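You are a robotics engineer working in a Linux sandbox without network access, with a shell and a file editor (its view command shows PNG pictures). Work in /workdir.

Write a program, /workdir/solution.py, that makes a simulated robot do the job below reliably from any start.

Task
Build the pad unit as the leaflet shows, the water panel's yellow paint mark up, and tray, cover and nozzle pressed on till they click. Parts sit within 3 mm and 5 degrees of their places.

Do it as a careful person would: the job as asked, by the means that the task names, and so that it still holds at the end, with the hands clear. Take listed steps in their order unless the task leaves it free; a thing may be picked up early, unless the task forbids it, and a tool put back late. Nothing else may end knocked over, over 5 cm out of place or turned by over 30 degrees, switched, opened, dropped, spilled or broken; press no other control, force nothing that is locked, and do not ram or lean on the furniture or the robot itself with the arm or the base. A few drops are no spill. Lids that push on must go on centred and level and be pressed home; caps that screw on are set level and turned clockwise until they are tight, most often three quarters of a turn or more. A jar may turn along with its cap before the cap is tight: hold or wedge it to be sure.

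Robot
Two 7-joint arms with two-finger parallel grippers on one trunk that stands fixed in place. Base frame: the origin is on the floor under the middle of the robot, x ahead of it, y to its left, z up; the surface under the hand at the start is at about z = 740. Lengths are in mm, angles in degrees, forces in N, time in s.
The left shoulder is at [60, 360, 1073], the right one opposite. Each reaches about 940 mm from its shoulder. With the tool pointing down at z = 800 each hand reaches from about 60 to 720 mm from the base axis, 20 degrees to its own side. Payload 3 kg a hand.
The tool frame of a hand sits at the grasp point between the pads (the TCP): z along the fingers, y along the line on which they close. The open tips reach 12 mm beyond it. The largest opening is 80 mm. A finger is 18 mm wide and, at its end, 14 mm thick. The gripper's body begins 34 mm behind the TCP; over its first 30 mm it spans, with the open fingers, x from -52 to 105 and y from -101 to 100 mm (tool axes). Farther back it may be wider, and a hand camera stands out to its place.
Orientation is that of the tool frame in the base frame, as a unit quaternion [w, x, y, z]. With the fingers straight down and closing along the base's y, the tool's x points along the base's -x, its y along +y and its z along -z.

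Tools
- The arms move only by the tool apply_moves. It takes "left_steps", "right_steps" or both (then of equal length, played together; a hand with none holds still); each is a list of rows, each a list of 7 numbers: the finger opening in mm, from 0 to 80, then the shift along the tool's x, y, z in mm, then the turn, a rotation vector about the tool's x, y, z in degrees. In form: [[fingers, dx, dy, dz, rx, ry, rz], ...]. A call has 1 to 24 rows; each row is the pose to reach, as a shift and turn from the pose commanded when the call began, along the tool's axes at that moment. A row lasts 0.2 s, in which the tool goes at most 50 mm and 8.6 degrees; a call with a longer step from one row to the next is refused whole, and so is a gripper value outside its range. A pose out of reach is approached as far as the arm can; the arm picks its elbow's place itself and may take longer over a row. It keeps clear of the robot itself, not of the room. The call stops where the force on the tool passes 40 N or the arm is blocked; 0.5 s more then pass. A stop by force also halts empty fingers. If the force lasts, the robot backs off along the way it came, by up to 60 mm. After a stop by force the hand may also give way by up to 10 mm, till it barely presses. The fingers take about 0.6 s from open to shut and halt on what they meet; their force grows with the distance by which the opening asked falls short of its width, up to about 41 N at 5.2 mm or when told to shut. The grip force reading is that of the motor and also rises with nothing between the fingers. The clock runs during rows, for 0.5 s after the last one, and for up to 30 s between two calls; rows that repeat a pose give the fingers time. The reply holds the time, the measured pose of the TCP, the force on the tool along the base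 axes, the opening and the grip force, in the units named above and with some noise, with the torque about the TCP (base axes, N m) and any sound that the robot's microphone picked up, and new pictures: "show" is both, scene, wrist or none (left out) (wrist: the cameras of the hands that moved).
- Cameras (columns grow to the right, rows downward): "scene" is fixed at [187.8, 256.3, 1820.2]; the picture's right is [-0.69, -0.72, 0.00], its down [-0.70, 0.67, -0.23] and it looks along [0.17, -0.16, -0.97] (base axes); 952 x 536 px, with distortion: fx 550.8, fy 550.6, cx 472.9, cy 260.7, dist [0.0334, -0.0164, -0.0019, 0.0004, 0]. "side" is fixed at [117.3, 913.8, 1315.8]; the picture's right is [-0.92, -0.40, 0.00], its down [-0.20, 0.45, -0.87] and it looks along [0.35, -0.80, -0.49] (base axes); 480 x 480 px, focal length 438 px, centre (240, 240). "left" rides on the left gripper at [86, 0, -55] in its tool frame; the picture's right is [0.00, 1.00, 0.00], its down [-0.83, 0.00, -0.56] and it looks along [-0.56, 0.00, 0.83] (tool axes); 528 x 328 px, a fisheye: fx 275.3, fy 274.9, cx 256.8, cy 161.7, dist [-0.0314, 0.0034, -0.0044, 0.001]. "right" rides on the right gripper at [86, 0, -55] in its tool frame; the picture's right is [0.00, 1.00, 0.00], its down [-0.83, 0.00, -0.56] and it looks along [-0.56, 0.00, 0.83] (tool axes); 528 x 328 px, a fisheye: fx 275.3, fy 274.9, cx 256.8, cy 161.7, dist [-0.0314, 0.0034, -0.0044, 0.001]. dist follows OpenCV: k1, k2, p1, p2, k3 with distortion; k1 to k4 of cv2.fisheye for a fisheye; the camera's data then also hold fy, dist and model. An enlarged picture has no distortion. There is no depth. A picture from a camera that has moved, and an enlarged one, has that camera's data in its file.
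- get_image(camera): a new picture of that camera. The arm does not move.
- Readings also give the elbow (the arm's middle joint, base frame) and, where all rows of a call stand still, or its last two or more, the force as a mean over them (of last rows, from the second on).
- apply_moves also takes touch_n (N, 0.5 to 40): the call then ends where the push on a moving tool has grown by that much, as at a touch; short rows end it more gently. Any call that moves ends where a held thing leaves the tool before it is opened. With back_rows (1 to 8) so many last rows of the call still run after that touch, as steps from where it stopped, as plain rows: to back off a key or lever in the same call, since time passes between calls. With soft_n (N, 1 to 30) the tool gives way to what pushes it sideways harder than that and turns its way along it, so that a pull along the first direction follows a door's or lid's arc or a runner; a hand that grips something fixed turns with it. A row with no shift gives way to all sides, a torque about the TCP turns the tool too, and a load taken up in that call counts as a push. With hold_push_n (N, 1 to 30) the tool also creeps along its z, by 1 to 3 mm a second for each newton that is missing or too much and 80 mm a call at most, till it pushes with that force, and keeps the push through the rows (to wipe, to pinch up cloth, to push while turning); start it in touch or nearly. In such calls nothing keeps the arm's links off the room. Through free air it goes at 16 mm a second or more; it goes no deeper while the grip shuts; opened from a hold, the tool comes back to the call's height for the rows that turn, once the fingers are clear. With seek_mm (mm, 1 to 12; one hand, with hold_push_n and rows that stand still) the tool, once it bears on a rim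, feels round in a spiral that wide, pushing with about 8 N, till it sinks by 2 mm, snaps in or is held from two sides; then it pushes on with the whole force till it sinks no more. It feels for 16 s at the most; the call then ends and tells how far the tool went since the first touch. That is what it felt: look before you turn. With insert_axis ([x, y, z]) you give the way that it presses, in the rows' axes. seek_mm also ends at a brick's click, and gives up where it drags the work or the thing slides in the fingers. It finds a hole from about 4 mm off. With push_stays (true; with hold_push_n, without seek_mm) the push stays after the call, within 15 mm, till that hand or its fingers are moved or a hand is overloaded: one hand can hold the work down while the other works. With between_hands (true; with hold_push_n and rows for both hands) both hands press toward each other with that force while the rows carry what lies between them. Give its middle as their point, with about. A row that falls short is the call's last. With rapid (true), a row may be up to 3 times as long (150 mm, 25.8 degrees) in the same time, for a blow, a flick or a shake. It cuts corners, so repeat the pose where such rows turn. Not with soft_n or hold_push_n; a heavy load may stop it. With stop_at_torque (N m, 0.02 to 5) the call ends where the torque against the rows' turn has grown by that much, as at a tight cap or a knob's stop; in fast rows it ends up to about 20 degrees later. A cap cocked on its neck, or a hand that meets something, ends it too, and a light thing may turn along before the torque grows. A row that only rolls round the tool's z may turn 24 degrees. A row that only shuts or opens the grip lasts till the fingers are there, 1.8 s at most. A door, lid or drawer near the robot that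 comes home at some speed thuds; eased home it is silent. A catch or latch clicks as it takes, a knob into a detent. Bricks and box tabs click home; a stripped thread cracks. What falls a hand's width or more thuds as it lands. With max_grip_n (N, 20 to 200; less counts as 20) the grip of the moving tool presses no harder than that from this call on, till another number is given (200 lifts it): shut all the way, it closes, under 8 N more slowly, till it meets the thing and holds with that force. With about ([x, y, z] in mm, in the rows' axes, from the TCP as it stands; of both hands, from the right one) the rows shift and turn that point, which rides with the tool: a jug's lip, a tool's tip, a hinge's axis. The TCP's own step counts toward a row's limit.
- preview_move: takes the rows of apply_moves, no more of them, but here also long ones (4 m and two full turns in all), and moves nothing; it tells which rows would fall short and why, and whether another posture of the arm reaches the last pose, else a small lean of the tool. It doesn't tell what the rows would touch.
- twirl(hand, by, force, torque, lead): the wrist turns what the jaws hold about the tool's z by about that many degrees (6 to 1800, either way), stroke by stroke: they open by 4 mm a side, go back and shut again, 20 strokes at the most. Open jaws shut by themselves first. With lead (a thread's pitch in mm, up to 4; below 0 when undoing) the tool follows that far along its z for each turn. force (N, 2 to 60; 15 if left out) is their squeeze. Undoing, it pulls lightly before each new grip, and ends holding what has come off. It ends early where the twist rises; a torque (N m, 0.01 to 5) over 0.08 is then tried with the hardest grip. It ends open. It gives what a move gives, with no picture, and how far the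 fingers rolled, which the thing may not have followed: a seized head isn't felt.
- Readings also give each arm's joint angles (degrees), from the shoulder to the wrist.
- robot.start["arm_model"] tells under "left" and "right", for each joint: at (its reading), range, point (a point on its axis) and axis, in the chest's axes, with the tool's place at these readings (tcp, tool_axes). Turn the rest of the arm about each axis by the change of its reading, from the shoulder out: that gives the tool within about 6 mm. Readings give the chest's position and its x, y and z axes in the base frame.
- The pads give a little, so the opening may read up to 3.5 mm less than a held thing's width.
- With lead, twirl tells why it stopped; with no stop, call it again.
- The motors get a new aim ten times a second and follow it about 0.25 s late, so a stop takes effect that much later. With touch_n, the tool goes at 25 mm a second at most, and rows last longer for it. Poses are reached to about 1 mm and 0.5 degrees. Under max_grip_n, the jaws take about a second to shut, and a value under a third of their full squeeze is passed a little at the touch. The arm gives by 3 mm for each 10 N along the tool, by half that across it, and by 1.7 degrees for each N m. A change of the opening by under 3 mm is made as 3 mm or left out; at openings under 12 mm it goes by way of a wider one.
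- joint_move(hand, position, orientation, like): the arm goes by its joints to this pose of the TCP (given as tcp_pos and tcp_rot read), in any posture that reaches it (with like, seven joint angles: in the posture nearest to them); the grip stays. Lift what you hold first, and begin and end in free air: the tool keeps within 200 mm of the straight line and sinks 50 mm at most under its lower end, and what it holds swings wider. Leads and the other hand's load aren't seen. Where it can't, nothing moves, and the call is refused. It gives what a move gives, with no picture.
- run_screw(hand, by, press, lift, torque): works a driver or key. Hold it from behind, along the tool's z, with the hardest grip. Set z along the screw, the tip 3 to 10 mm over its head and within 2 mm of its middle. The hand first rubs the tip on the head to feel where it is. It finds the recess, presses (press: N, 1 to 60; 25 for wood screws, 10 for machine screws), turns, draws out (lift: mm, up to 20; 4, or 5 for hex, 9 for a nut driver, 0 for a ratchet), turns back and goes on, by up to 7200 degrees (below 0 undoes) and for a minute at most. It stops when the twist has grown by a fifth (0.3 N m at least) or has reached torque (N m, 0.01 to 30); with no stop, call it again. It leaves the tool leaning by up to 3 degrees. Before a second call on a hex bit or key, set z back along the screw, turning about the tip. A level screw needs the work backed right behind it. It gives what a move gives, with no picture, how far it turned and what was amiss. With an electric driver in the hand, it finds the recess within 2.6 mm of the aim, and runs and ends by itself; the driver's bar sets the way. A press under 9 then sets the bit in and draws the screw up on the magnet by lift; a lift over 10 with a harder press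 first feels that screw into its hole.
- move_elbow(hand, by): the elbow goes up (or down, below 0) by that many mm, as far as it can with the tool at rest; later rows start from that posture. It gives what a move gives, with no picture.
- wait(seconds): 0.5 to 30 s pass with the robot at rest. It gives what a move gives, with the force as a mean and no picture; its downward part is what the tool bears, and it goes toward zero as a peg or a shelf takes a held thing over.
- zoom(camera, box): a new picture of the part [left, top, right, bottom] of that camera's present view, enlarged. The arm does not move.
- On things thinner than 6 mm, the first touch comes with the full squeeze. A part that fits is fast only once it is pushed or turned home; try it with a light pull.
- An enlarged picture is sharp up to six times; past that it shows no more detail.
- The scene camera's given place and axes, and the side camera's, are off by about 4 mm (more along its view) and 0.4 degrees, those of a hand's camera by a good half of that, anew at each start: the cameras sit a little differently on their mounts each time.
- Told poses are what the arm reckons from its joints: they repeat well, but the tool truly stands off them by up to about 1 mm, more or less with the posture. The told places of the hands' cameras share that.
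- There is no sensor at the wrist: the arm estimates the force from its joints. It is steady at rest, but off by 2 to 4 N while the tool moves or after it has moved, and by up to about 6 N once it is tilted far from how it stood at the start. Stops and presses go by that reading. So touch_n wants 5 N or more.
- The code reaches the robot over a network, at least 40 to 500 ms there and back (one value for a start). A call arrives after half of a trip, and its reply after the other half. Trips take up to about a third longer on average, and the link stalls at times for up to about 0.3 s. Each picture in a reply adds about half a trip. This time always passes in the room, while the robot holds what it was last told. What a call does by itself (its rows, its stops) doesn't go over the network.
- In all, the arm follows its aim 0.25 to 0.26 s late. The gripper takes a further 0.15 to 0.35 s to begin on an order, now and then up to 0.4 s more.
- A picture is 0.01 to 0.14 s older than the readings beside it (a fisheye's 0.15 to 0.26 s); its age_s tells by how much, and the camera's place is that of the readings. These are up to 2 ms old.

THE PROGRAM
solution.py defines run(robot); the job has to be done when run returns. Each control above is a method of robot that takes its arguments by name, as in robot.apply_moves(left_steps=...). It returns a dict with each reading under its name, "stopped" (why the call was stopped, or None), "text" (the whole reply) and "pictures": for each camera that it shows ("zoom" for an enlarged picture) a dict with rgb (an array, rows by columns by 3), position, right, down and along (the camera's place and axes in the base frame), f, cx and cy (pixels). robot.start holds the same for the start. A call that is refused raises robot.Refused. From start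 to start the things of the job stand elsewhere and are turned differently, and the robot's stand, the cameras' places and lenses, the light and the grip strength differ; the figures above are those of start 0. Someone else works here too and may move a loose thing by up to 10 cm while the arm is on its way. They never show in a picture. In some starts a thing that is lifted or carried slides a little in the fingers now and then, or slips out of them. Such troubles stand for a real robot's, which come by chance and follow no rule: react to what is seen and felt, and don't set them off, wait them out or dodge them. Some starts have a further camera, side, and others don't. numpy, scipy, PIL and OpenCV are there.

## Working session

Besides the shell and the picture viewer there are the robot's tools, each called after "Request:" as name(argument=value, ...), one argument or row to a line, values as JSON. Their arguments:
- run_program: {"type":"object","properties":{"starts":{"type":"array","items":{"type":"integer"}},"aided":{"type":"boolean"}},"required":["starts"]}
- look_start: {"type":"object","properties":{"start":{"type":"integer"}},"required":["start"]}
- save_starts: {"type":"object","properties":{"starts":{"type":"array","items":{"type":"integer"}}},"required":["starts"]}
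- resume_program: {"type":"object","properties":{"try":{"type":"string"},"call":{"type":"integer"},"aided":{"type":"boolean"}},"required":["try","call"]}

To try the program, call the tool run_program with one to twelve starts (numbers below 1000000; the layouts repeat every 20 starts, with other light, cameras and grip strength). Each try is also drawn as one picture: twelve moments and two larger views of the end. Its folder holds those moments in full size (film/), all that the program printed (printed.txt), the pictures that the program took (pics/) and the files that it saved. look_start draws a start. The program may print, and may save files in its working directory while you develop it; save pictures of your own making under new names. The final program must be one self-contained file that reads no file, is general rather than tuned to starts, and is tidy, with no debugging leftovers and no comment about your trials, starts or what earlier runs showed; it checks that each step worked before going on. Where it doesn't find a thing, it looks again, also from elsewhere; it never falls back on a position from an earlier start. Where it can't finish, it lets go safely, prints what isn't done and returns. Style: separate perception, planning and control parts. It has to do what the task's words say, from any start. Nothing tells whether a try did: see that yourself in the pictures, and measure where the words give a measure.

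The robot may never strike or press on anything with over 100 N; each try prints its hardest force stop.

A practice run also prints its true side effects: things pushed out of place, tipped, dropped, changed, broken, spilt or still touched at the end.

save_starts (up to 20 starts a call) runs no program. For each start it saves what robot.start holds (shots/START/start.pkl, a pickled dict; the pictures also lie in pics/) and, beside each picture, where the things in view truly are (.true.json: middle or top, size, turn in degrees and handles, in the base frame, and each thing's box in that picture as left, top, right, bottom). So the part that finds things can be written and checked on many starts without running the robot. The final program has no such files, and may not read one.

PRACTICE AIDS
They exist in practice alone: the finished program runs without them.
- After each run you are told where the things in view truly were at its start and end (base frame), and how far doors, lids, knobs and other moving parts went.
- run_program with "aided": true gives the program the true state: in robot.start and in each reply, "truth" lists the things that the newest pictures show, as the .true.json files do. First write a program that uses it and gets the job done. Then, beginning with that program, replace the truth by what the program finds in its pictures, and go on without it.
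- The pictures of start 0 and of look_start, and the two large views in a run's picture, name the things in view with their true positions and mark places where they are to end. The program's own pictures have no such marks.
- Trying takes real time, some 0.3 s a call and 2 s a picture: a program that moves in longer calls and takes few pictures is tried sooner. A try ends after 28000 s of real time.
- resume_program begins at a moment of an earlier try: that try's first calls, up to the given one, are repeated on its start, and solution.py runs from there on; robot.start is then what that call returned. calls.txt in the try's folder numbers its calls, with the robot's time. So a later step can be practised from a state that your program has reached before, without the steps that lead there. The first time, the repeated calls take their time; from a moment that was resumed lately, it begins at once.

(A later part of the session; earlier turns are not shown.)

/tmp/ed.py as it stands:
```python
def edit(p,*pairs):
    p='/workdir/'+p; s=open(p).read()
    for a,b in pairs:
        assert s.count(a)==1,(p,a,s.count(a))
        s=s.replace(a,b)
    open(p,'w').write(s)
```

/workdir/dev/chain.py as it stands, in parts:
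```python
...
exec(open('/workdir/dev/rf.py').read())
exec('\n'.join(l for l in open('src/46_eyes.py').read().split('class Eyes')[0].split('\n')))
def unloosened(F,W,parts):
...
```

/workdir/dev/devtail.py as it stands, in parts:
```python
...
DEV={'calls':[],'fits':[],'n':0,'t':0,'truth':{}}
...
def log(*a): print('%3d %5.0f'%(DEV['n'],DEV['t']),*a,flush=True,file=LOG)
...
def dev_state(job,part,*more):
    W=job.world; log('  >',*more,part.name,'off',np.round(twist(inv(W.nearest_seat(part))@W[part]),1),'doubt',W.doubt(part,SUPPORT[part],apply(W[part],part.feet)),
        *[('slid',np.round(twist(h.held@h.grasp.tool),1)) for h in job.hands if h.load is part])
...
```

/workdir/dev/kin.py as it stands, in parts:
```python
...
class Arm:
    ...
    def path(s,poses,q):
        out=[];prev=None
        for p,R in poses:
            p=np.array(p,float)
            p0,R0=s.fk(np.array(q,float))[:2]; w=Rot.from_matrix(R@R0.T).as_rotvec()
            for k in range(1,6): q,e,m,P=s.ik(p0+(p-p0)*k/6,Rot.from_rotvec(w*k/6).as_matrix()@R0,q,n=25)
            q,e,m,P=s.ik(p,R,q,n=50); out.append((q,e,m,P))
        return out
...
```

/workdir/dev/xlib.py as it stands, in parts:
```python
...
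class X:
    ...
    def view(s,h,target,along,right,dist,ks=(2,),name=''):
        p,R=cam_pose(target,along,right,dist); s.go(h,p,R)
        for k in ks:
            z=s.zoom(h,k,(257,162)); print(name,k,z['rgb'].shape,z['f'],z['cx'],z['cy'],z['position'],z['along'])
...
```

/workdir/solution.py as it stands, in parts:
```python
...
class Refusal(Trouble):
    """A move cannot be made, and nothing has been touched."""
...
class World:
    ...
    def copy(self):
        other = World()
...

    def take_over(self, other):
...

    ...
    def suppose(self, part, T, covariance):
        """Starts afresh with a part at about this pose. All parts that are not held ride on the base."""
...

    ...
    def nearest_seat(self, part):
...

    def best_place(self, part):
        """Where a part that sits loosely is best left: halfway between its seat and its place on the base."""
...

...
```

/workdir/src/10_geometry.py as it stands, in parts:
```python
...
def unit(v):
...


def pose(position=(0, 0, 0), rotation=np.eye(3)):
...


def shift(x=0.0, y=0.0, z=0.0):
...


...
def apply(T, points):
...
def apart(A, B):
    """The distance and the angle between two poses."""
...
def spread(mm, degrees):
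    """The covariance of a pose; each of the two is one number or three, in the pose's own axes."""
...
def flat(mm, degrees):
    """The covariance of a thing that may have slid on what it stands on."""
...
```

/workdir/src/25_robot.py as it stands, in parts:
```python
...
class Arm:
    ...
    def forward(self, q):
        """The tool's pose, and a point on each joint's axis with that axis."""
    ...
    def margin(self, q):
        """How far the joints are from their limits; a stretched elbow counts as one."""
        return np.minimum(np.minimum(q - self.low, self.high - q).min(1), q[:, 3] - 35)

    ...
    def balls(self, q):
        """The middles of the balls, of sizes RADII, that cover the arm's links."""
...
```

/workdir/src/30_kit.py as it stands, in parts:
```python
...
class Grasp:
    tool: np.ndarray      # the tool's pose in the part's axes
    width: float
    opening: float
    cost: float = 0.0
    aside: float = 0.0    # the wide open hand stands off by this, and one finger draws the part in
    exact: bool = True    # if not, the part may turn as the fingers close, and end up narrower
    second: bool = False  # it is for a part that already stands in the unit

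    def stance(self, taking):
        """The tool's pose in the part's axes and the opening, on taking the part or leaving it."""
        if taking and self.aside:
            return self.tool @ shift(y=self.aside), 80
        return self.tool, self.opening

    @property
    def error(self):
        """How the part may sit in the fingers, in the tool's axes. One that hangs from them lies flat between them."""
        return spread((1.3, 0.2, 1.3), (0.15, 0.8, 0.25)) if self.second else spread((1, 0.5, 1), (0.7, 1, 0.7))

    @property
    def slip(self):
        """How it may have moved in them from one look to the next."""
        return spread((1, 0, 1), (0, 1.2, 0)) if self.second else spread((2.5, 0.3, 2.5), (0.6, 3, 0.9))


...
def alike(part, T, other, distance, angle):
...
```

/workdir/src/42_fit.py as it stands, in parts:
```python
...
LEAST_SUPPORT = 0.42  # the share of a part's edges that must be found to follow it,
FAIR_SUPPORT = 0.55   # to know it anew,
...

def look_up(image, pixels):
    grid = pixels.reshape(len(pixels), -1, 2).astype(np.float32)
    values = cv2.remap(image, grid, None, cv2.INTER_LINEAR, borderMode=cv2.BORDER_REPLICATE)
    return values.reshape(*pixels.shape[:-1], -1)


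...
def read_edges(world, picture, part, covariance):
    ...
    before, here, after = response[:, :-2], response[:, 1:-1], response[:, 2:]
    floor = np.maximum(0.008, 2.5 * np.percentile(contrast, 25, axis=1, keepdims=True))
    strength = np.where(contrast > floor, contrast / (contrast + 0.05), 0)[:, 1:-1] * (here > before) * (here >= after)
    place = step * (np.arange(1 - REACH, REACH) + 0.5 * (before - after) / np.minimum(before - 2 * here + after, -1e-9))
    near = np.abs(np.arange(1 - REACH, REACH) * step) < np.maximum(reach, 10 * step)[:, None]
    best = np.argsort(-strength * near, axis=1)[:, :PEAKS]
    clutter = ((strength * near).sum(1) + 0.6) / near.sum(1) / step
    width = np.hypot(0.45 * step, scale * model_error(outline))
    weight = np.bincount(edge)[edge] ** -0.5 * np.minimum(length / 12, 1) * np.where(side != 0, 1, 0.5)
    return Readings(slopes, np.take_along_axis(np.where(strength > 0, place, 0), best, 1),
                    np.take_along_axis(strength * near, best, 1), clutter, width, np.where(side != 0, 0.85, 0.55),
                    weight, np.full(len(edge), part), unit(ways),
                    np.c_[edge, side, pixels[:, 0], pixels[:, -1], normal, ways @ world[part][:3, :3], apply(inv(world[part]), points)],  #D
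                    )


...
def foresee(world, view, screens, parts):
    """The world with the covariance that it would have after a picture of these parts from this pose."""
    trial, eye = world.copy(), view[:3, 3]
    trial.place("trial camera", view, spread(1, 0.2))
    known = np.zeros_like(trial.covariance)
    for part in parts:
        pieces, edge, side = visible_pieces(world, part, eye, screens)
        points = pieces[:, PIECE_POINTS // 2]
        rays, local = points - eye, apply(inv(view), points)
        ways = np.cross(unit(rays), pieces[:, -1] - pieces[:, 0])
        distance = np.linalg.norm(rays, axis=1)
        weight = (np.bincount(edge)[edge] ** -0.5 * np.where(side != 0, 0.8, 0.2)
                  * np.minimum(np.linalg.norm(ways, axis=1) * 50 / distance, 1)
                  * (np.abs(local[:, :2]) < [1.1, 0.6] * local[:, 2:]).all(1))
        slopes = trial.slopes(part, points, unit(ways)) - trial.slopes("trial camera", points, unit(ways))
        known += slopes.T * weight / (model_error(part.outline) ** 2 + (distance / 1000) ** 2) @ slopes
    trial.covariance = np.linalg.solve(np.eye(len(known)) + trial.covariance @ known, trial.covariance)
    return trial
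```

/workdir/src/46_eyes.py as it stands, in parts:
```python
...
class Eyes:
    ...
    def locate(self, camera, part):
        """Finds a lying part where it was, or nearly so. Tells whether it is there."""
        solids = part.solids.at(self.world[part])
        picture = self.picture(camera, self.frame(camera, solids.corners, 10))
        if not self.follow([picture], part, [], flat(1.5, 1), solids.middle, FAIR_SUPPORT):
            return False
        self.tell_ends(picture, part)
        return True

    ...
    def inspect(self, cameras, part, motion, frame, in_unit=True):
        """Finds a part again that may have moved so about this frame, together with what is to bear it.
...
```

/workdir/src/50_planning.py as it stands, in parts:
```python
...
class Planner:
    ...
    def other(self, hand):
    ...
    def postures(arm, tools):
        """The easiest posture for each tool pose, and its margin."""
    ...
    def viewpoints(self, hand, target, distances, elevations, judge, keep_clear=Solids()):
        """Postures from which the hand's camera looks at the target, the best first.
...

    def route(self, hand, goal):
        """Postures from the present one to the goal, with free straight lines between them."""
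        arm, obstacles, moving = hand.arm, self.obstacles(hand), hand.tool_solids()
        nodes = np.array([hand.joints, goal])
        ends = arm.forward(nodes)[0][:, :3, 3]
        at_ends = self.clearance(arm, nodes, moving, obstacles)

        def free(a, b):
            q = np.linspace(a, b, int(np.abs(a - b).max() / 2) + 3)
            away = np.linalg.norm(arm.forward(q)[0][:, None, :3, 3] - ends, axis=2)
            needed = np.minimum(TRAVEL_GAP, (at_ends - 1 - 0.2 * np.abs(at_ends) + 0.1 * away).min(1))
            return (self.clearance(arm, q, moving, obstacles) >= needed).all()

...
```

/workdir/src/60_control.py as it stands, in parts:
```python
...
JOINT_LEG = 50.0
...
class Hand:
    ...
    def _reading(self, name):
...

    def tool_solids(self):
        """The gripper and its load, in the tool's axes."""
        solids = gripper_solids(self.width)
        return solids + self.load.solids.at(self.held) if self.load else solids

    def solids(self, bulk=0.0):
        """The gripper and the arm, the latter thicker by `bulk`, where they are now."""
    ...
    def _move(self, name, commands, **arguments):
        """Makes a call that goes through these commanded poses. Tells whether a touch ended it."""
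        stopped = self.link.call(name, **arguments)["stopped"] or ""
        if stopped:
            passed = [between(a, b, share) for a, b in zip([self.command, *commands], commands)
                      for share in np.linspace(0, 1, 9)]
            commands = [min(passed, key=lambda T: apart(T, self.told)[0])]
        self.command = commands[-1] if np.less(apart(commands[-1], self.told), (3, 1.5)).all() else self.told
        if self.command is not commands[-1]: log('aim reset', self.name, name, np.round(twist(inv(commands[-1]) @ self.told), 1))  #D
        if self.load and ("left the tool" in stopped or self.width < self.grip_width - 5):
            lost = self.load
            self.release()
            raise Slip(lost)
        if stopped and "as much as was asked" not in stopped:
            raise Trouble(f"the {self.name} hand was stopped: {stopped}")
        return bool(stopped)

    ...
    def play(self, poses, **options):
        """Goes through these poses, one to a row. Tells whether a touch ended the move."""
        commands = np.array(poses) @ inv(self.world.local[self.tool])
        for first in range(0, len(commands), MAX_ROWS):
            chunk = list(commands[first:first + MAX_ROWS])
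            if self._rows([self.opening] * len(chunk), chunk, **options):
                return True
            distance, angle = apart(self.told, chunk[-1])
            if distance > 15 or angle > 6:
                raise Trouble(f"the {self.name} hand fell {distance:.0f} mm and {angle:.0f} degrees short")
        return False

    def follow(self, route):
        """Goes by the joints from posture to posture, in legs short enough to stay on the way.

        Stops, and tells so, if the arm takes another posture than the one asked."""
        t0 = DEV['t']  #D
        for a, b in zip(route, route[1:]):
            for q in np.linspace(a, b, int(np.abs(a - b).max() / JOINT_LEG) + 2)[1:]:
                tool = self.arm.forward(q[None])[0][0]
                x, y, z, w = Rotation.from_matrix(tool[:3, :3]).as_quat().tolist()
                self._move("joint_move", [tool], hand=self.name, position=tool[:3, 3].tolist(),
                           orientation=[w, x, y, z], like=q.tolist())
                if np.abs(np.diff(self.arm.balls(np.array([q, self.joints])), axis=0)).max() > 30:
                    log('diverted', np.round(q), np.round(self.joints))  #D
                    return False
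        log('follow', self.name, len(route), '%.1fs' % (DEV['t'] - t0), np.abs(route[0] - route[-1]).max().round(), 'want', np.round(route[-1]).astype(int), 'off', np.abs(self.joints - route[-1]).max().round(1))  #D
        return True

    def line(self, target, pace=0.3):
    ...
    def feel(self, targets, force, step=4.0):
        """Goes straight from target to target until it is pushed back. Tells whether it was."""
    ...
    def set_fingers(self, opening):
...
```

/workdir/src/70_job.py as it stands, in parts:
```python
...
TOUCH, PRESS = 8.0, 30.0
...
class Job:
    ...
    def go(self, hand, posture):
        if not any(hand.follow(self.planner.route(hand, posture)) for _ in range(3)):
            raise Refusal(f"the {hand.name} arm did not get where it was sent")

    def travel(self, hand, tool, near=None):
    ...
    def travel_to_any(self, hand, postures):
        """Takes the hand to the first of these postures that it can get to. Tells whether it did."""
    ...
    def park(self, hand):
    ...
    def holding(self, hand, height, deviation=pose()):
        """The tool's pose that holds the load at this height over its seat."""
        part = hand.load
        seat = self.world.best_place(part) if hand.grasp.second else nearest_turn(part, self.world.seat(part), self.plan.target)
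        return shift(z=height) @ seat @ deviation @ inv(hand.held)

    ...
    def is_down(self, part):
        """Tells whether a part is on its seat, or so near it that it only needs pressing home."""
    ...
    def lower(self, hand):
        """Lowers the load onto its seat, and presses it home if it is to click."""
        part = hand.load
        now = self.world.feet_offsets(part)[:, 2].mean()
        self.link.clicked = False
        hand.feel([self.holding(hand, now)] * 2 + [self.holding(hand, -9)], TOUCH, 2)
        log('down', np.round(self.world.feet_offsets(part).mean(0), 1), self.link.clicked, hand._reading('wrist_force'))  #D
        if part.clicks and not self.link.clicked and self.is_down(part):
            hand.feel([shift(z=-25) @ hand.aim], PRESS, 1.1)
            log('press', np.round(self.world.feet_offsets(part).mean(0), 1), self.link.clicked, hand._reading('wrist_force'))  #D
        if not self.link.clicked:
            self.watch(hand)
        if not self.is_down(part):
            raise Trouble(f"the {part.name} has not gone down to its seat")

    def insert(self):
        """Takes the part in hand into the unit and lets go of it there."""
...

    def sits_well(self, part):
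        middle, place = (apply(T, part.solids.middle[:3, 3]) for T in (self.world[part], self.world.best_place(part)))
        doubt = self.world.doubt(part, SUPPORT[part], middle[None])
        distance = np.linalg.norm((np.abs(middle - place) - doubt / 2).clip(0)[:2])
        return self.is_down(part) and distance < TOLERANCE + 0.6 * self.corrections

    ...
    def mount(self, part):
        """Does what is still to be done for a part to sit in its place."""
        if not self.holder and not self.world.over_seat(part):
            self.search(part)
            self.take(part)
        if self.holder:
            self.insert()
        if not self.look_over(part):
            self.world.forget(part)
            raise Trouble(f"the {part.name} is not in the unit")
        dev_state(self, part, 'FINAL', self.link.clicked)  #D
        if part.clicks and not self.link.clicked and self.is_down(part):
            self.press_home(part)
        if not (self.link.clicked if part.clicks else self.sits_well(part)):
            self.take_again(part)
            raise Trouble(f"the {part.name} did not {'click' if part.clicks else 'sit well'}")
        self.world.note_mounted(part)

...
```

View /workdir/v/m.png

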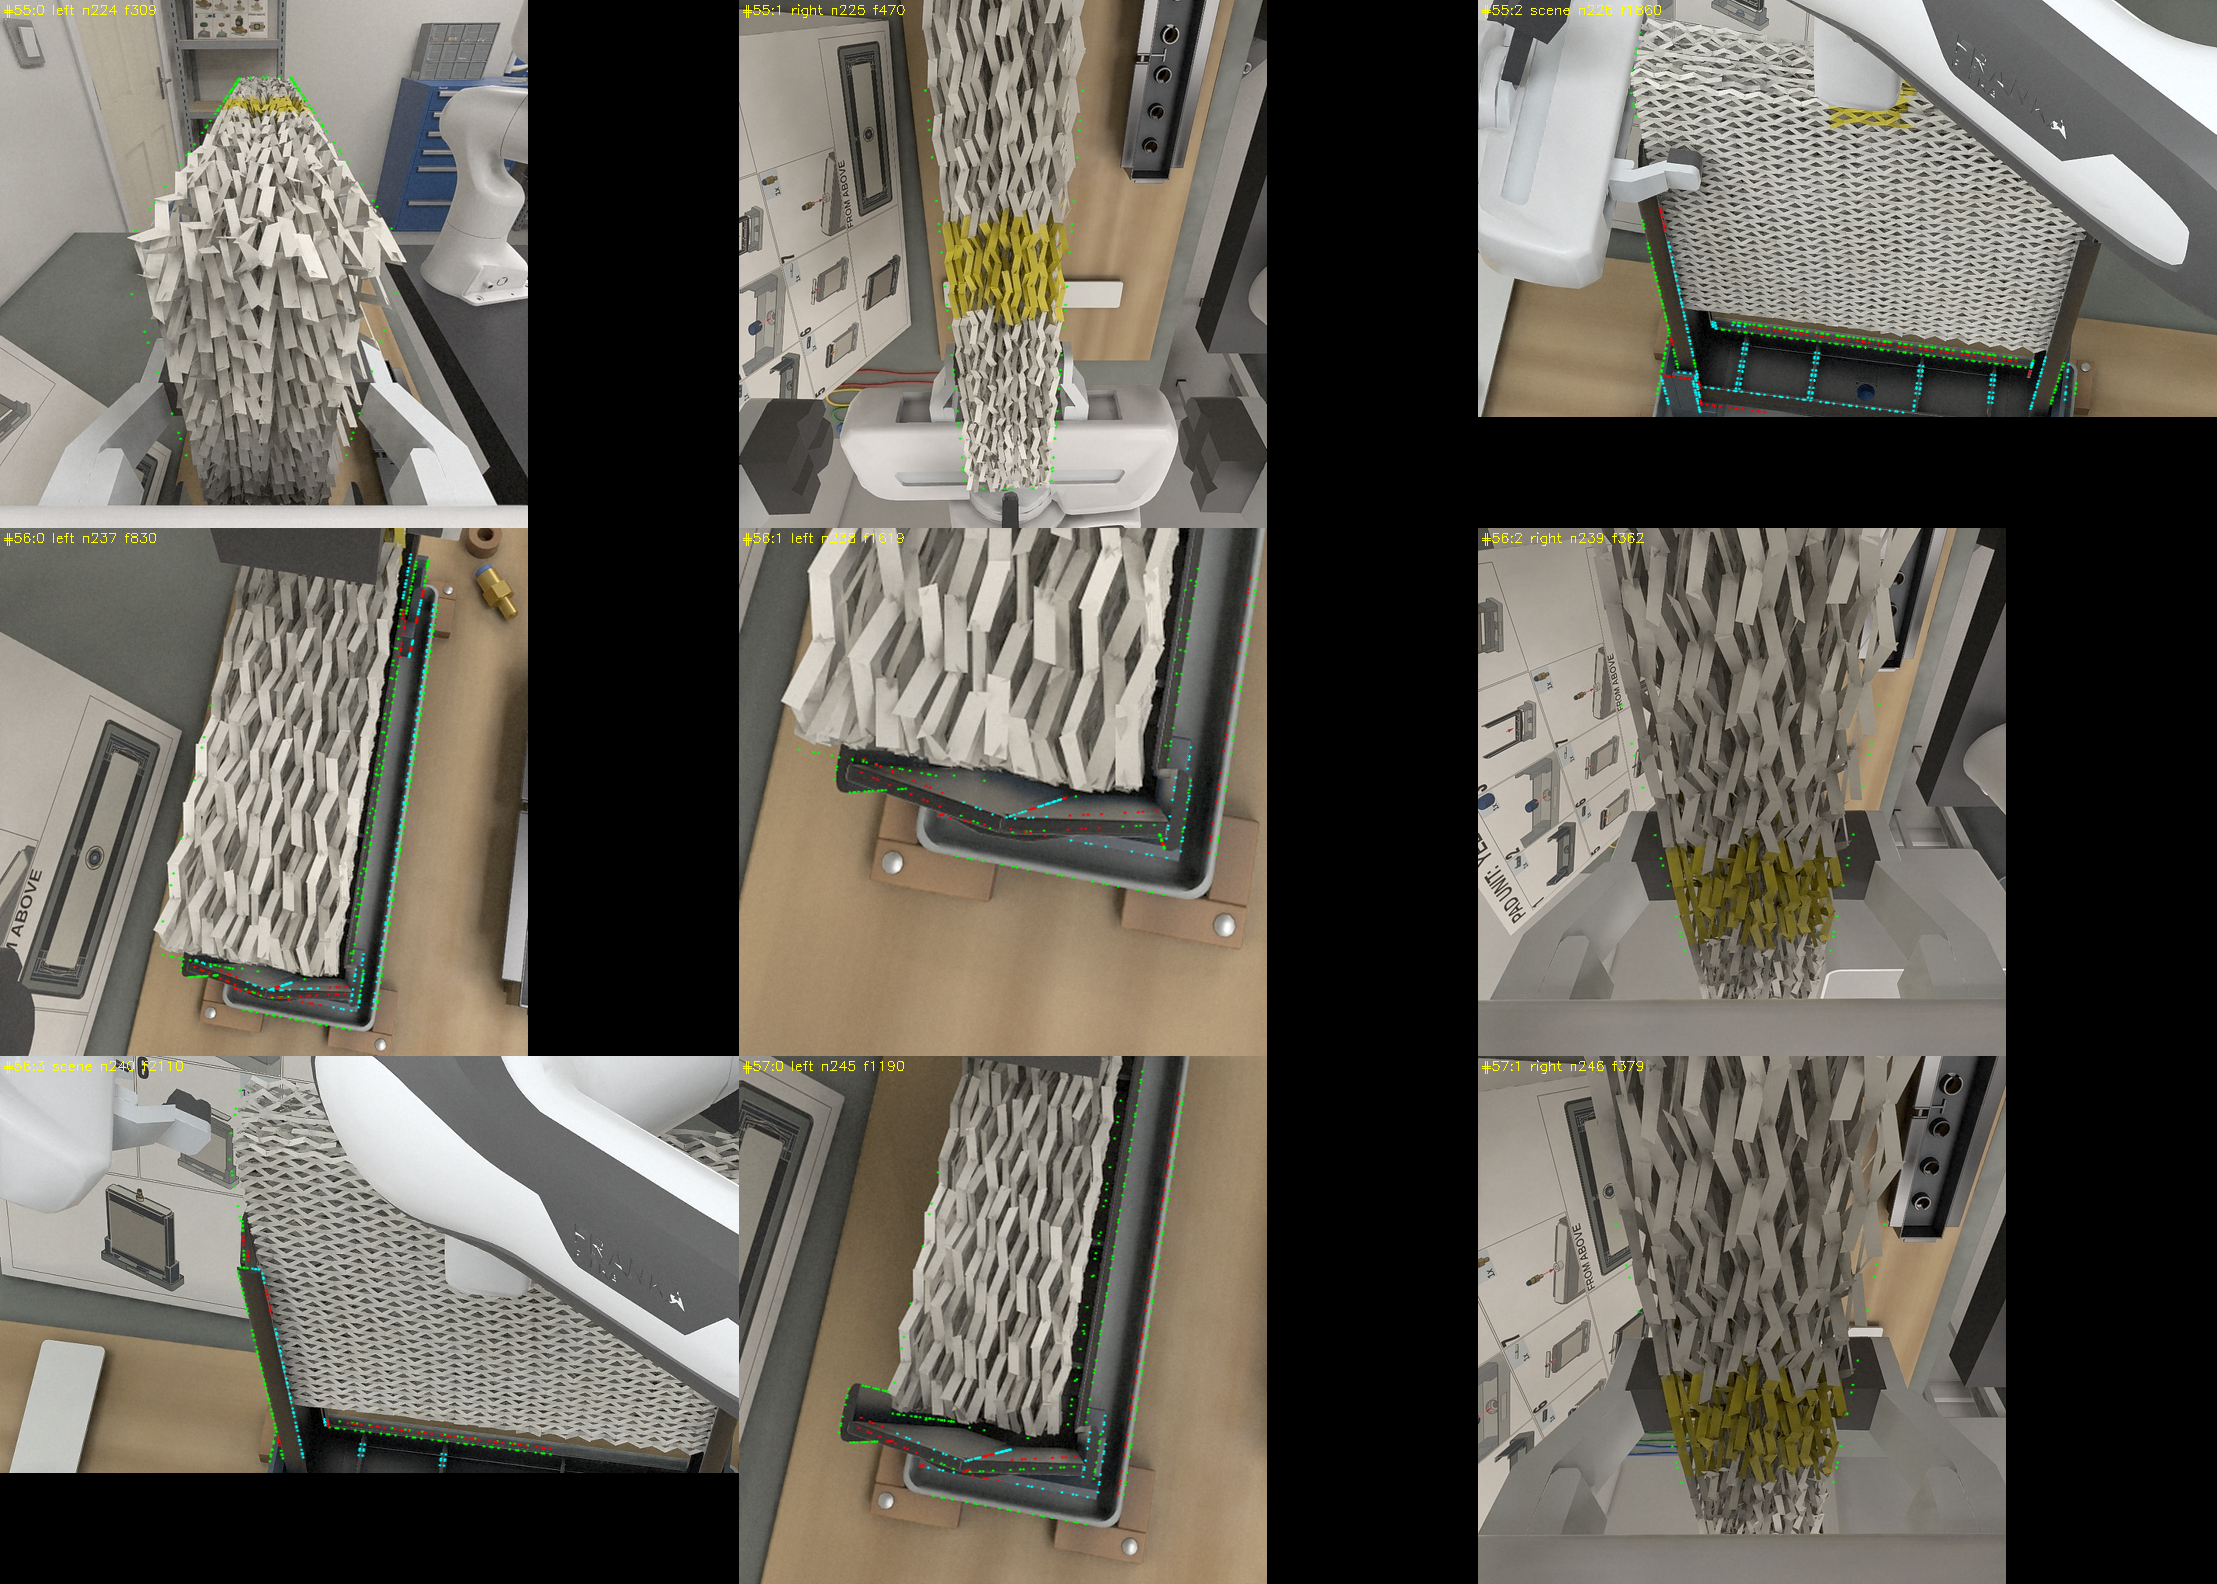

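```bash
cd /workdir && export OMP_NUM_THREADS=1; grep -n "panel" runs/030_start66/log.txt | sed -n '/second panel/,$p' | sed 's/follow [^ ]* //' | cut -c1-250; echo; for f in runs/028_*/log.txt runs/030_*/log.txt; do echo -n "$(dirname $f | cut -c6-) "; grep "FINAL.* panel" $f | tail -1 | sed 's/.*panel off//' | tr '\n' ' '; grep -B1 "FINAL.* panel" $f | grep -o "panel 0[^;]*; frame[^;]*;" | tail -1 | sed 's/ y-*90.0 t.//g; s/d[0-9.]*\/[0-9.]* //g' | tr '\n' ' '; grep "END base" $f | grep -o "\(frame\|panel\) \[[^]]*\]" | tr '\n' ' '; echo; done
```

```text
127:220   286 second panel ('right', '3.4', array([  0.,   0., 113., 127., 127.,   0.]), 65, array([ 42.,   5.,   0.,  87.,   0.,  88., -48.]), None)
129:226   294 #55 lrs panel 0.83 d0.3/0.1 T-B[1.  1.3 1.3] y91.0 t0; frame 0.74 d0.4/0.1 T-B[-0.7  1.4  0.1] y-90.0 t0; base 0.70 d0.6/0.0 T-B[-0.7  0.6 -0.2] y-90.0 t0
130:226   294   > panel off [  0.8  -0.  110.6  -0.2  -0.3   0.2] doubt [0.85 1.13 1.04] ('slid', array([-1.4,  0. ,  0.6, -0.2,  0.1, -0.7]))
131:230   305 grip right panel 40.8 36.9 [-0.3  0.3  0.2]
134:241   316 #56 llrss panel 0.83 d4.7/1.2 T-B[ 2.1 -2.6  2. ] y91.0 t0; frame 0.71 d0.9/0.3 T-B[-1.4  1.   0.1] y-90.0 t0; base 0.63 d0.7/0.2 T-B[-1.1  0.1 -0.2] y-90.0 t0
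135:241   316   > panel off [  2.4  -3.6 109.9  -1.3  -0.5   0.3] doubt [0.84 1.78 1.5 ] ('slid', array([-1.6,  0.1,  0.3, -0.2, -1.2, -0.2]))
136:248   327 #57 lrss panel 0.79 d0.6/0.1 T-B[ 1.2 -2.4  2.2] y90.0 t1; frame 0.72 d1.5/0.1 T-B[-1.3  0.1  0.1] y-90.0 t0; base 0.66 d0.1/0.1 T-B[-1.2  0.2 -0.2] y-90.0 t0
137:248   327   > panel off [ 0.4 -0.5 14.7 -0.1  0.1  0. ] doubt [0.87 1.58 1.38] ('slid', array([-1.6,  0.1,  0.6, -0.2, -1.2, -0.1]))
139:254   334 #58 lrss panel 0.79 d0.5/0.1 T-B[ 0.9 -2.4  2.2] y90.0 t1; frame 0.73 d0.3/0.1 T-B[-1.2  0.2  0.1] y-90.0 t0; base 0.65 d0.4/0.0 T-B[-0.9 -0.1 -0.2] y-90.0 t0
140:254   334   > panel off [ 0.1 -0.5 -1.3 -0.2 -0.1  0.1] doubt [0.84 0.91 1.13] ('slid', array([-1.5,  0.1,  0.7, -0.1, -1.1, -0.1]))
141:263   341 #59 llrrss panel 0.77 d1.4/0.4 T-B[ 1.2 -2.5  2.1] y90.0 t0; frame 0.73 d0.3/0.1 T-B[-1.1 -0.4  0. ] y-90.0 t0; base 0.67 d0.5/0.0 T-B[-0.8 -0.6 -0.3] y-90.0 t0
142:263   341   > FINAL False panel off [-0.7  0.8 -2.3  0.2 -0.1  0.1] doubt [0.68 0.59 0.81]
267:498   716 END base [490.  35. 804.] strainer [  1.  -1. -34.] frame [  1.  -1. 129.] panel [  3.  -4. 134.] tray [  1.  -1. 261.] cover [  1.  -1. 292.] nozzle [  1.  -1. 313.]

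028_start50  [ 0.2  1.1 -2.3 -0.2  0.  -0.1] doubt [0.75 0.58 0.81] panel 0.75 T-B[0.2 1.1 2.1]; frame 0.73 T-B[ 0.4  1.2 -0. ]; frame [  1.  -1. 129.] panel [  0.   1. 134.] 
028_start51 frame [  0.   1. 129.] panel [ -60. -315.   74.] 
028_start52  [-0.2  0.2 -1.5 -0.2  0.1  0. ] doubt [0.68 0.73 0.62] panel 0.84 T-B[-0.2  0.   1.2]; frame 0.82 T-B[-0.5  0.2 -0.1]; frame [  1.   0. 129.] panel [  0.   0. 134.] 
028_start53 frame [  0.   0. 129.] panel [ -60. -315.   74.] 
028_start54  [-1.  -0.1 -1.8 -0.1  0.  -0. ] doubt [0.74 0.86 0.7 ] panel 0.77 T-B[ 0.3 -0.9  1.7]; frame 0.80 T-B[-0.7  1.   0.1]; frame [  0.   1. 129.] panel [ -1.   0. 134.] 
028_start55  [-0.7 -0.2 -0.9 -0.1  0.   0.2] doubt [0.81 0.84 0.7 ] panel 0.75 T-B[-1.3  0.5  0.8]; frame 0.83 T-B[-1.   0.4  0.1]; frame [  0.   1. 129.] panel [ -1.   0. 134.] 
028_start56  [ 1.6  0.  -2.2  0.1 -0.1 -0.1] doubt [0.79 0.9  0.71] panel 0.82 T-B[0.3 0.6 2.3]; frame 0.80 T-B[-0.3 -0.4  0.2]; frame [  0.  -1. 129.] panel [ -1.   1. 134.] 
028_start57  [-1.   1.  -1.4 -0.2  0.  -0.1] doubt [0.76 0.78 0.66] panel 0.76 T-B[-0.3 -0.2  1.2]; frame 0.83 T-B[-0.4 -0.2 -0. ]; frame [  0.  -2. 129.] panel [ -1.   0. 134.] 
028_start58  [ 0.1 -0.3 -1.  -0.1  0.1 -0.4] doubt [0.65 0.98 0.68] panel 0.77 T-B[-0.8  1.9  0.4]; frame 0.82 T-B[-0.6  0.6 -0.4]; frame [  0.   1. 129.] panel [  0.   2. 134.] 
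028_start59 frame [  0.   0. 129.] panel [ -60. -316.   74.] 
030_start51  [ 0.   0.4 -1.3  0.3 -0.1 -0.1] doubt [0.7  0.79 0.6 ] panel 0.78 T-B[0.8 0.4 0.9]; frame 0.76 T-B[ 0.8  0.  -0.2]; frame [  0.   1. 129.] panel [  1.   1. 134.] 
030_start57  [ 1.2  0.5 -2.2 -0.1  0.1 -0.1] doubt [0.54 0.84 0.8 ] panel 0.67 T-B[-0.8 -0.1  2. ]; frame 0.77 T-B[-0.6  1.4  0. ]; frame [  0.  -1. 129.] panel [  1.  -2. 134.] 
030_start60  [-0.4  0.5 -0.9  0.1 -0.  -0.1] doubt [0.99 0.98 0.84] panel 0.78 T-B[-1.6 -0.4  0.6]; frame 0.77 T-B[-1.   0.1 -0.1]; frame [  1.   1. 129.] panel [  0.   1. 134.] 
030_start61  [-0.8  0.7 -0.9  0.1  0.1 -0.1] doubt [0.98 0.64 0.59] panel 0.82 T-B[ 0.3 -0.   0.8]; frame 0.82 T-B[-0.5  0.7  0.2]; frame [ -1.   0. 129.] panel [ -1.  -1. 134.] 
030_start62  [ 0.1 -0.2 -0.9 -0.1 -0.1 -0.2] doubt [0.75 0.75 0.64] panel 0.71 T-B[-0.2 -1.1  0.8]; frame 0.80 T-B[-0.1 -0.3  0.1]; frame [ -1.  -1. 129.] panel [ -1.  -1. 134.] 
030_start63  [ 0.7 -1.2 -2.8  0.1 -0.2 -0.1] doubt [0.78 1.9  1.57] panel 0.66 T-B[-0.7  2.1  2.7]; frame 0.64 T-B[-0.  -0.1  0.1]; frame [  1.  -1. 129.] panel [  0.  -1. 134.] 
030_start64  [ 0.1  0.4 -1.3 -0.2 -0.1 -0.2] doubt [0.91 0.89 0.72] panel 0.82 T-B[0.6 0.3 1.2]; frame 0.81 T-B[-0.3  0.7  0.1]; frame [  1.   0. 129.] panel [  1.   0. 134.] 
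030_start65  [-0.4  1.1 -0.6  0.1 -0.3  0.1] doubt [0.66 0.84 0.64] panel 0.74 T-B[-0.3 -0.4  0.1]; frame 0.79 T-B[ 0.3 -1.3 -0.2]; frame [  0.   0. 129.] panel [ -1.   1. 134.] 
030_start66  [-0.7  0.8 -2.3  0.2 -0.1  0.1] doubt [0.68 0.59 0.81] panel 0.77 T-B[ 1.2 -2.5  2.1]; frame 0.73 T-B[-1.1 -0.4  0. ]; frame [  1.  -1. 129.] panel [  3.  -4. 134.] 
030_start67  [-0.2  0.3 -2.  -0.1  0.2  0.1] doubt [0.57 0.81 0.6 ] panel 0.79 T-B[ 0.5 -0.1  1.5]; frame 0.79 T-B[-0.8  0.2 -0.3]; frame [  0.  -1. 129.] panel [  1.  -1. 134.] 
030_start68  [-0.7  1.  -1.9 -0.1  0.1  0.1] doubt [0.64 0.81 0.66] panel 0.76 T-B[-0.7 -1.   1.2]; frame 0.76 T-B[-0.4  0.  -0.5]; frame [  1.   0. 129.] panel [  0.   0. 134.] 
030_start69  [-0.7 -0.2 -1.2  0.   0.1  0.1] doubt [0.99 1.05 0.71] panel 0.77 T-B[0.  2.2 1. ]; frame 0.85 T-B[-0.6  1.  -0. ]; frame [  0.   1. 129.] panel [ -1.   2. 134.] 
```

```bash
cd /workdir && cp -r src /tmp/src_bak_ctx9 && cat > /tmp/e1.py <<'E'
import sys; sys.path.insert(0,'dev')
from ed import edit
edit('src/42_fit.py',
('''def look_up(image, pixels):''','''def trust(outline):
    """How much an edge counts. Where a ragged one seems to lie depends on the view and the background."""
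    return 0.4 if outline.ragged else 1.0


def look_up(image, pixels):'''),
('''    weight = np.bincount(edge)[edge] ** -0.5 * np.minimum(length / 12, 1) * np.where(side != 0, 1, 0.5)
''','''    weight = trust(outline) * np.bincount(edge)[edge] ** -0.5 * np.minimum(length / 12, 1) * np.where(side != 0, 1, 0.5)
'''),
('''        weight = (np.bincount(edge)[edge] ** -0.5 * np.where(side != 0, 0.8, 0.2)''','''        weight = (trust(part.outline) * np.bincount(edge)[edge] ** -0.5 * np.where(side != 0, 0.8, 0.2)'''),
)
edit('src/30_kit.py',
('spread((1.3, 0.2, 1.3), (0.15, 0.8, 0.25)) if self.second','spread((0.8, 0.2, 1), (0.15, 0.3, 0.2)) if self.second'))
edit('src/25_robot.py',
('''        """How far the joints are from their limits; a stretched elbow counts as one."""
        return np.minimum(np.minimum(q - self.low, self.high - q).min(1), q[:, 3] - 35)''',
'''        """How far the joints are from their limits; a stretched elbow and a folded wrist count as such."""
        return np.c_[q - self.low, self.high - q, q[:, 3] - 35, 150 - q[:, 5]].min(1)'''))
edit('src/46_eyes.py',
('''        if not self.follow([picture], part, [], flat(1.5, 1), solids.middle, FAIR_SUPPORT):''',
'''        small = np.ptp(solids.corners, axis=0).max() < 100
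        if not self.follow([picture], part, [], flat(1.5, 1), solids.middle, FAIR_SUPPORT if small else LEAST_SUPPORT):'''))
edit('src/50_planning.py',
('''    def route(self, hand, goal):
        """Postures from the present one to the goal, with free straight lines between them."""''',
'''    def route(self, hand, goal, shunned=()):
        """Postures from the present one to the goal, with free straight lines between them that pass
        none of the shunned postures."""'''),
('''            q = np.linspace(a, b, int(np.abs(a - b).max() / 2) + 3)
''','''            q = np.linspace(a, b, int(np.abs(a - b).max() / 2) + 3)
            if any(np.abs(q - posture).max(1).min() < 8 for posture in shunned):
                return False
'''))
edit('src/60_control.py',
('''        Stops, and tells so, if the arm takes another posture than the one asked."""''',
'''        If the robot refuses a leg, or takes another posture than the one asked, this stops and gives the
        middle of that leg."""'''),
('''            for q in np.linspace(a, b, int(np.abs(a - b).max() / JOINT_LEG) + 2)[1:]:
                tool = self.arm.forward(q[None])[0][0]
                x, y, z, w = Rotation.from_matrix(tool[:3, :3]).as_quat().tolist()
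                self._move("joint_move", [tool], hand=self.name, position=tool[:3, 3].tolist(),
                           orientation=[w, x, y, z], like=q.tolist())
                if np.abs(np.diff(self.arm.balls(np.array([q, self.joints])), axis=0)).max() > 30:
                    log('diverted', np.round(q), np.round(self.joints))  #D
                    return False
''','''            stations = np.linspace(a, b, int(np.abs(a - b).max() / JOINT_LEG) + 2)
            for last, q in zip(stations, stations[1:]):
                if not self._leg(q):
                    log('diverted', np.round(last), np.round(q), np.round(self.joints))  #D
                    return (last + q) / 2
'''),
('''(self.joints - route[-1]).max().round(1))  #D
        return True
''','''(self.joints - route[-1]).max().round(1))  #D
        return None
''') if False else ('''.max().round(1))  #D
        return True
''','''.max().round(1))  #D
        return None
'''),
('''    def follow(self, route):''','''    def _leg(self, q):
        """Goes by the joints to a posture. Tells whether the arm has taken it."""
        tool = self.arm.forward(q[None])[0][0]
        x, y, z, w = Rotation.from_matrix(tool[:3, :3]).as_quat().tolist()
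        try:
            self._move("joint_move", [tool], hand=self.name, position=tool[:3, 3].tolist(),
                       orientation=[w, x, y, z], like=q.tolist())
        except Refusal:
            return False
        return np.abs(np.diff(self.arm.balls(np.array([q, self.joints])), axis=0)).max() < 30

    def follow(self, route):'''),
('''        self.command = commands[-1] if np.less(apart(commands[-1], self.told), (3, 1.5)).all() else self.told
''','''        followed = np.less(apart(commands[-1], self.told), (3, 1.5)).all() or (self.pushing and not stopped)
        self.command = commands[-1] if followed else self.told
'''),
('''            distance, angle = apart(self.told, chunk[-1])
            if distance > 15 or angle > 6:''','''            distance, angle = apart(self.told, chunk[-1])
            if distance > 15 and self.pushing and options:
                return True
            if distance > 15 or angle > 6:'''),
('''    def tool_solids(self):''','''    @property
    def pushing(self):
        return np.linalg.norm(self._reading("wrist_force")) > 15

    def tool_solids(self):'''))
edit('src/70_job.py',
('''        if not any(hand.follow(self.planner.route(hand, posture)) for _ in range(3)):
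            raise Refusal(f"the {hand.name} arm did not get where it was sent")
''','''        """Takes an arm to a posture, by another route if the robot does not follow the first."""
        snags = []
        while len(snags) < 3:
            snag = hand.follow(self.planner.route(hand, posture, snags))
            if snag is None:
                return
            snags.append(snag)
        raise Refusal(f"the {hand.name} arm did not get where it was sent")
'''),
('hand.feel([shift(z=-25) @ hand.aim], PRESS, 1.1)','hand.feel([shift(z=-30) @ hand.aim], PRESS, 1.26)'),
('''    def sits_well(self, part):''','''    def gauge(self, part):
        """Measures anew where a part with ragged edges stands in the unit. It is looked at from straight
        above its middle, since from there its opposite edges mislead alike."""
        seat = self.world.nearest_seat(part)
        top = apply(seat, (0, 0, -part.foot[2]))
        for hand in sorted(self.hands, key=lambda hand: np.linalg.norm(hand.pose[:3, 3] - top)):
            self.park(self.planner.other(hand))
            hand.set_fingers(80)
            views = self.planner.viewpoints(hand, top, (230,), (89,), lambda view: 8 * abs(view[:3, 0] @ seat[:3, 0]))
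            if self.travel_to_any(hand, views):
                before = self.world.copy()
                self.world.suppose(part, seat, flat(4, 1) + spread(0.15, 0.06))
                if self.eyes.inspect([hand.name], part, spread(0.3, 0.1), seat):
                    return
                self.world.take_over(before)

    def sits_well(self, part):'''),
('''        dev_state(self, part, 'FINAL', self.link.clicked)  #D
''','''        if part.outline.ragged and self.is_down(part):
            dev_state(self, part, 'BEFORE')  #D
            self.gauge(part)
        dev_state(self, part, 'FINAL', self.link.clicked)  #D
'''),
('''        seat = self.world.best_place(part) if hand.grasp.second else''','''        if hand.grasp.second and not self.corrections: deviation = DEV['miss'] @ deviation  #D
        seat = self.world.best_place(part) if hand.grasp.second else'''),
)
E
python /tmp/e1.py && cat >> dev/devtail.py <<'E'
DEV['miss']=shift(*np.random.default_rng().uniform(-2.5,2.5,2)); log('miss',DEV['miss'][:2,3])
E
./build.sh dev && python -c "import ast;ast.parse(open('solution.py').read())" && cat src/10_geometry.py | sed -n 1,80p; rm -f log.txt
```

```text
2424 solution.py
# ==================================================================================================
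# Geometry. Poses are 4 x 4 matrices, lengths are in mm and angles in degrees.
# ==================================================================================================

X, Y, Z = np.eye(3)


def unit(v):
    v = np.asarray(v, float)
    return v / np.maximum(np.linalg.norm(v, axis=-1, keepdims=True), 1e-9)


def pose(position=(0, 0, 0), rotation=np.eye(3)):
    T = np.eye(4)
    T[:3, :3], T[:3, 3] = rotation, position
    return T


def shift(x=0.0, y=0.0, z=0.0):
    return pose((x, y, z))


def turn(axis, angle):
    return pose(rotation=Rotation.from_rotvec(unit(axis) * np.radians(angle)).as_matrix())


def axes(z, y):
    """The turn that has this z axis, and its y axis as near to y as can be."""
    z = unit(z)
    y = unit(y - z * np.dot(y, z))
    return pose(rotation=np.column_stack([np.cross(y, z), y, z]))


def inv(T):
    return pose(-T[:3, :3].T @ T[:3, 3], T[:3, :3].T)


def apply(T, points):
    return np.asarray(points, float) @ T[:3, :3].T + T[:3, 3]


def twist(T):
    """The shift and the rotation vector of a pose, as six numbers."""
    return np.r_[T[:3, 3], Rotation.from_matrix(T[:3, :3]).as_rotvec(degrees=True)]


def from_twist(v):
    return pose(v[:3], Rotation.from_rotvec(v[3:], degrees=True).as_matrix())


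def apart(A, B):
    """The distance and the angle between two poses."""
    v = twist(inv(A) @ B)
    return np.linalg.norm(v[:3]), np.linalg.norm(v[3:])


def between(A, B, fraction):
    return A @ from_twist(twist(inv(A) @ B) * fraction)


def angle_between(a, b):
    return np.degrees(np.arccos(np.clip(unit(a) @ unit(b), -1, 1)))


def direction(heading, elevation=0.0):
    h, e = np.radians([heading, elevation])
    return np.array([np.cos(h) * np.cos(e), np.sin(h) * np.cos(e), np.sin(e)])


def span(limits):
    """A pair of limits; a single number stands for minus and plus that."""
    return np.array(sorted(limits) if np.ndim(limits) else (-limits, limits), float)


def spread(mm, degrees):
    """The covariance of a pose; each of the two is one number or three, in the pose's own axes."""
    return np.diag(np.r_[np.broadcast_to(mm, 3), np.broadcast_to(degrees, 3)].astype(float) ** 2)


def flat(mm, degrees):
```

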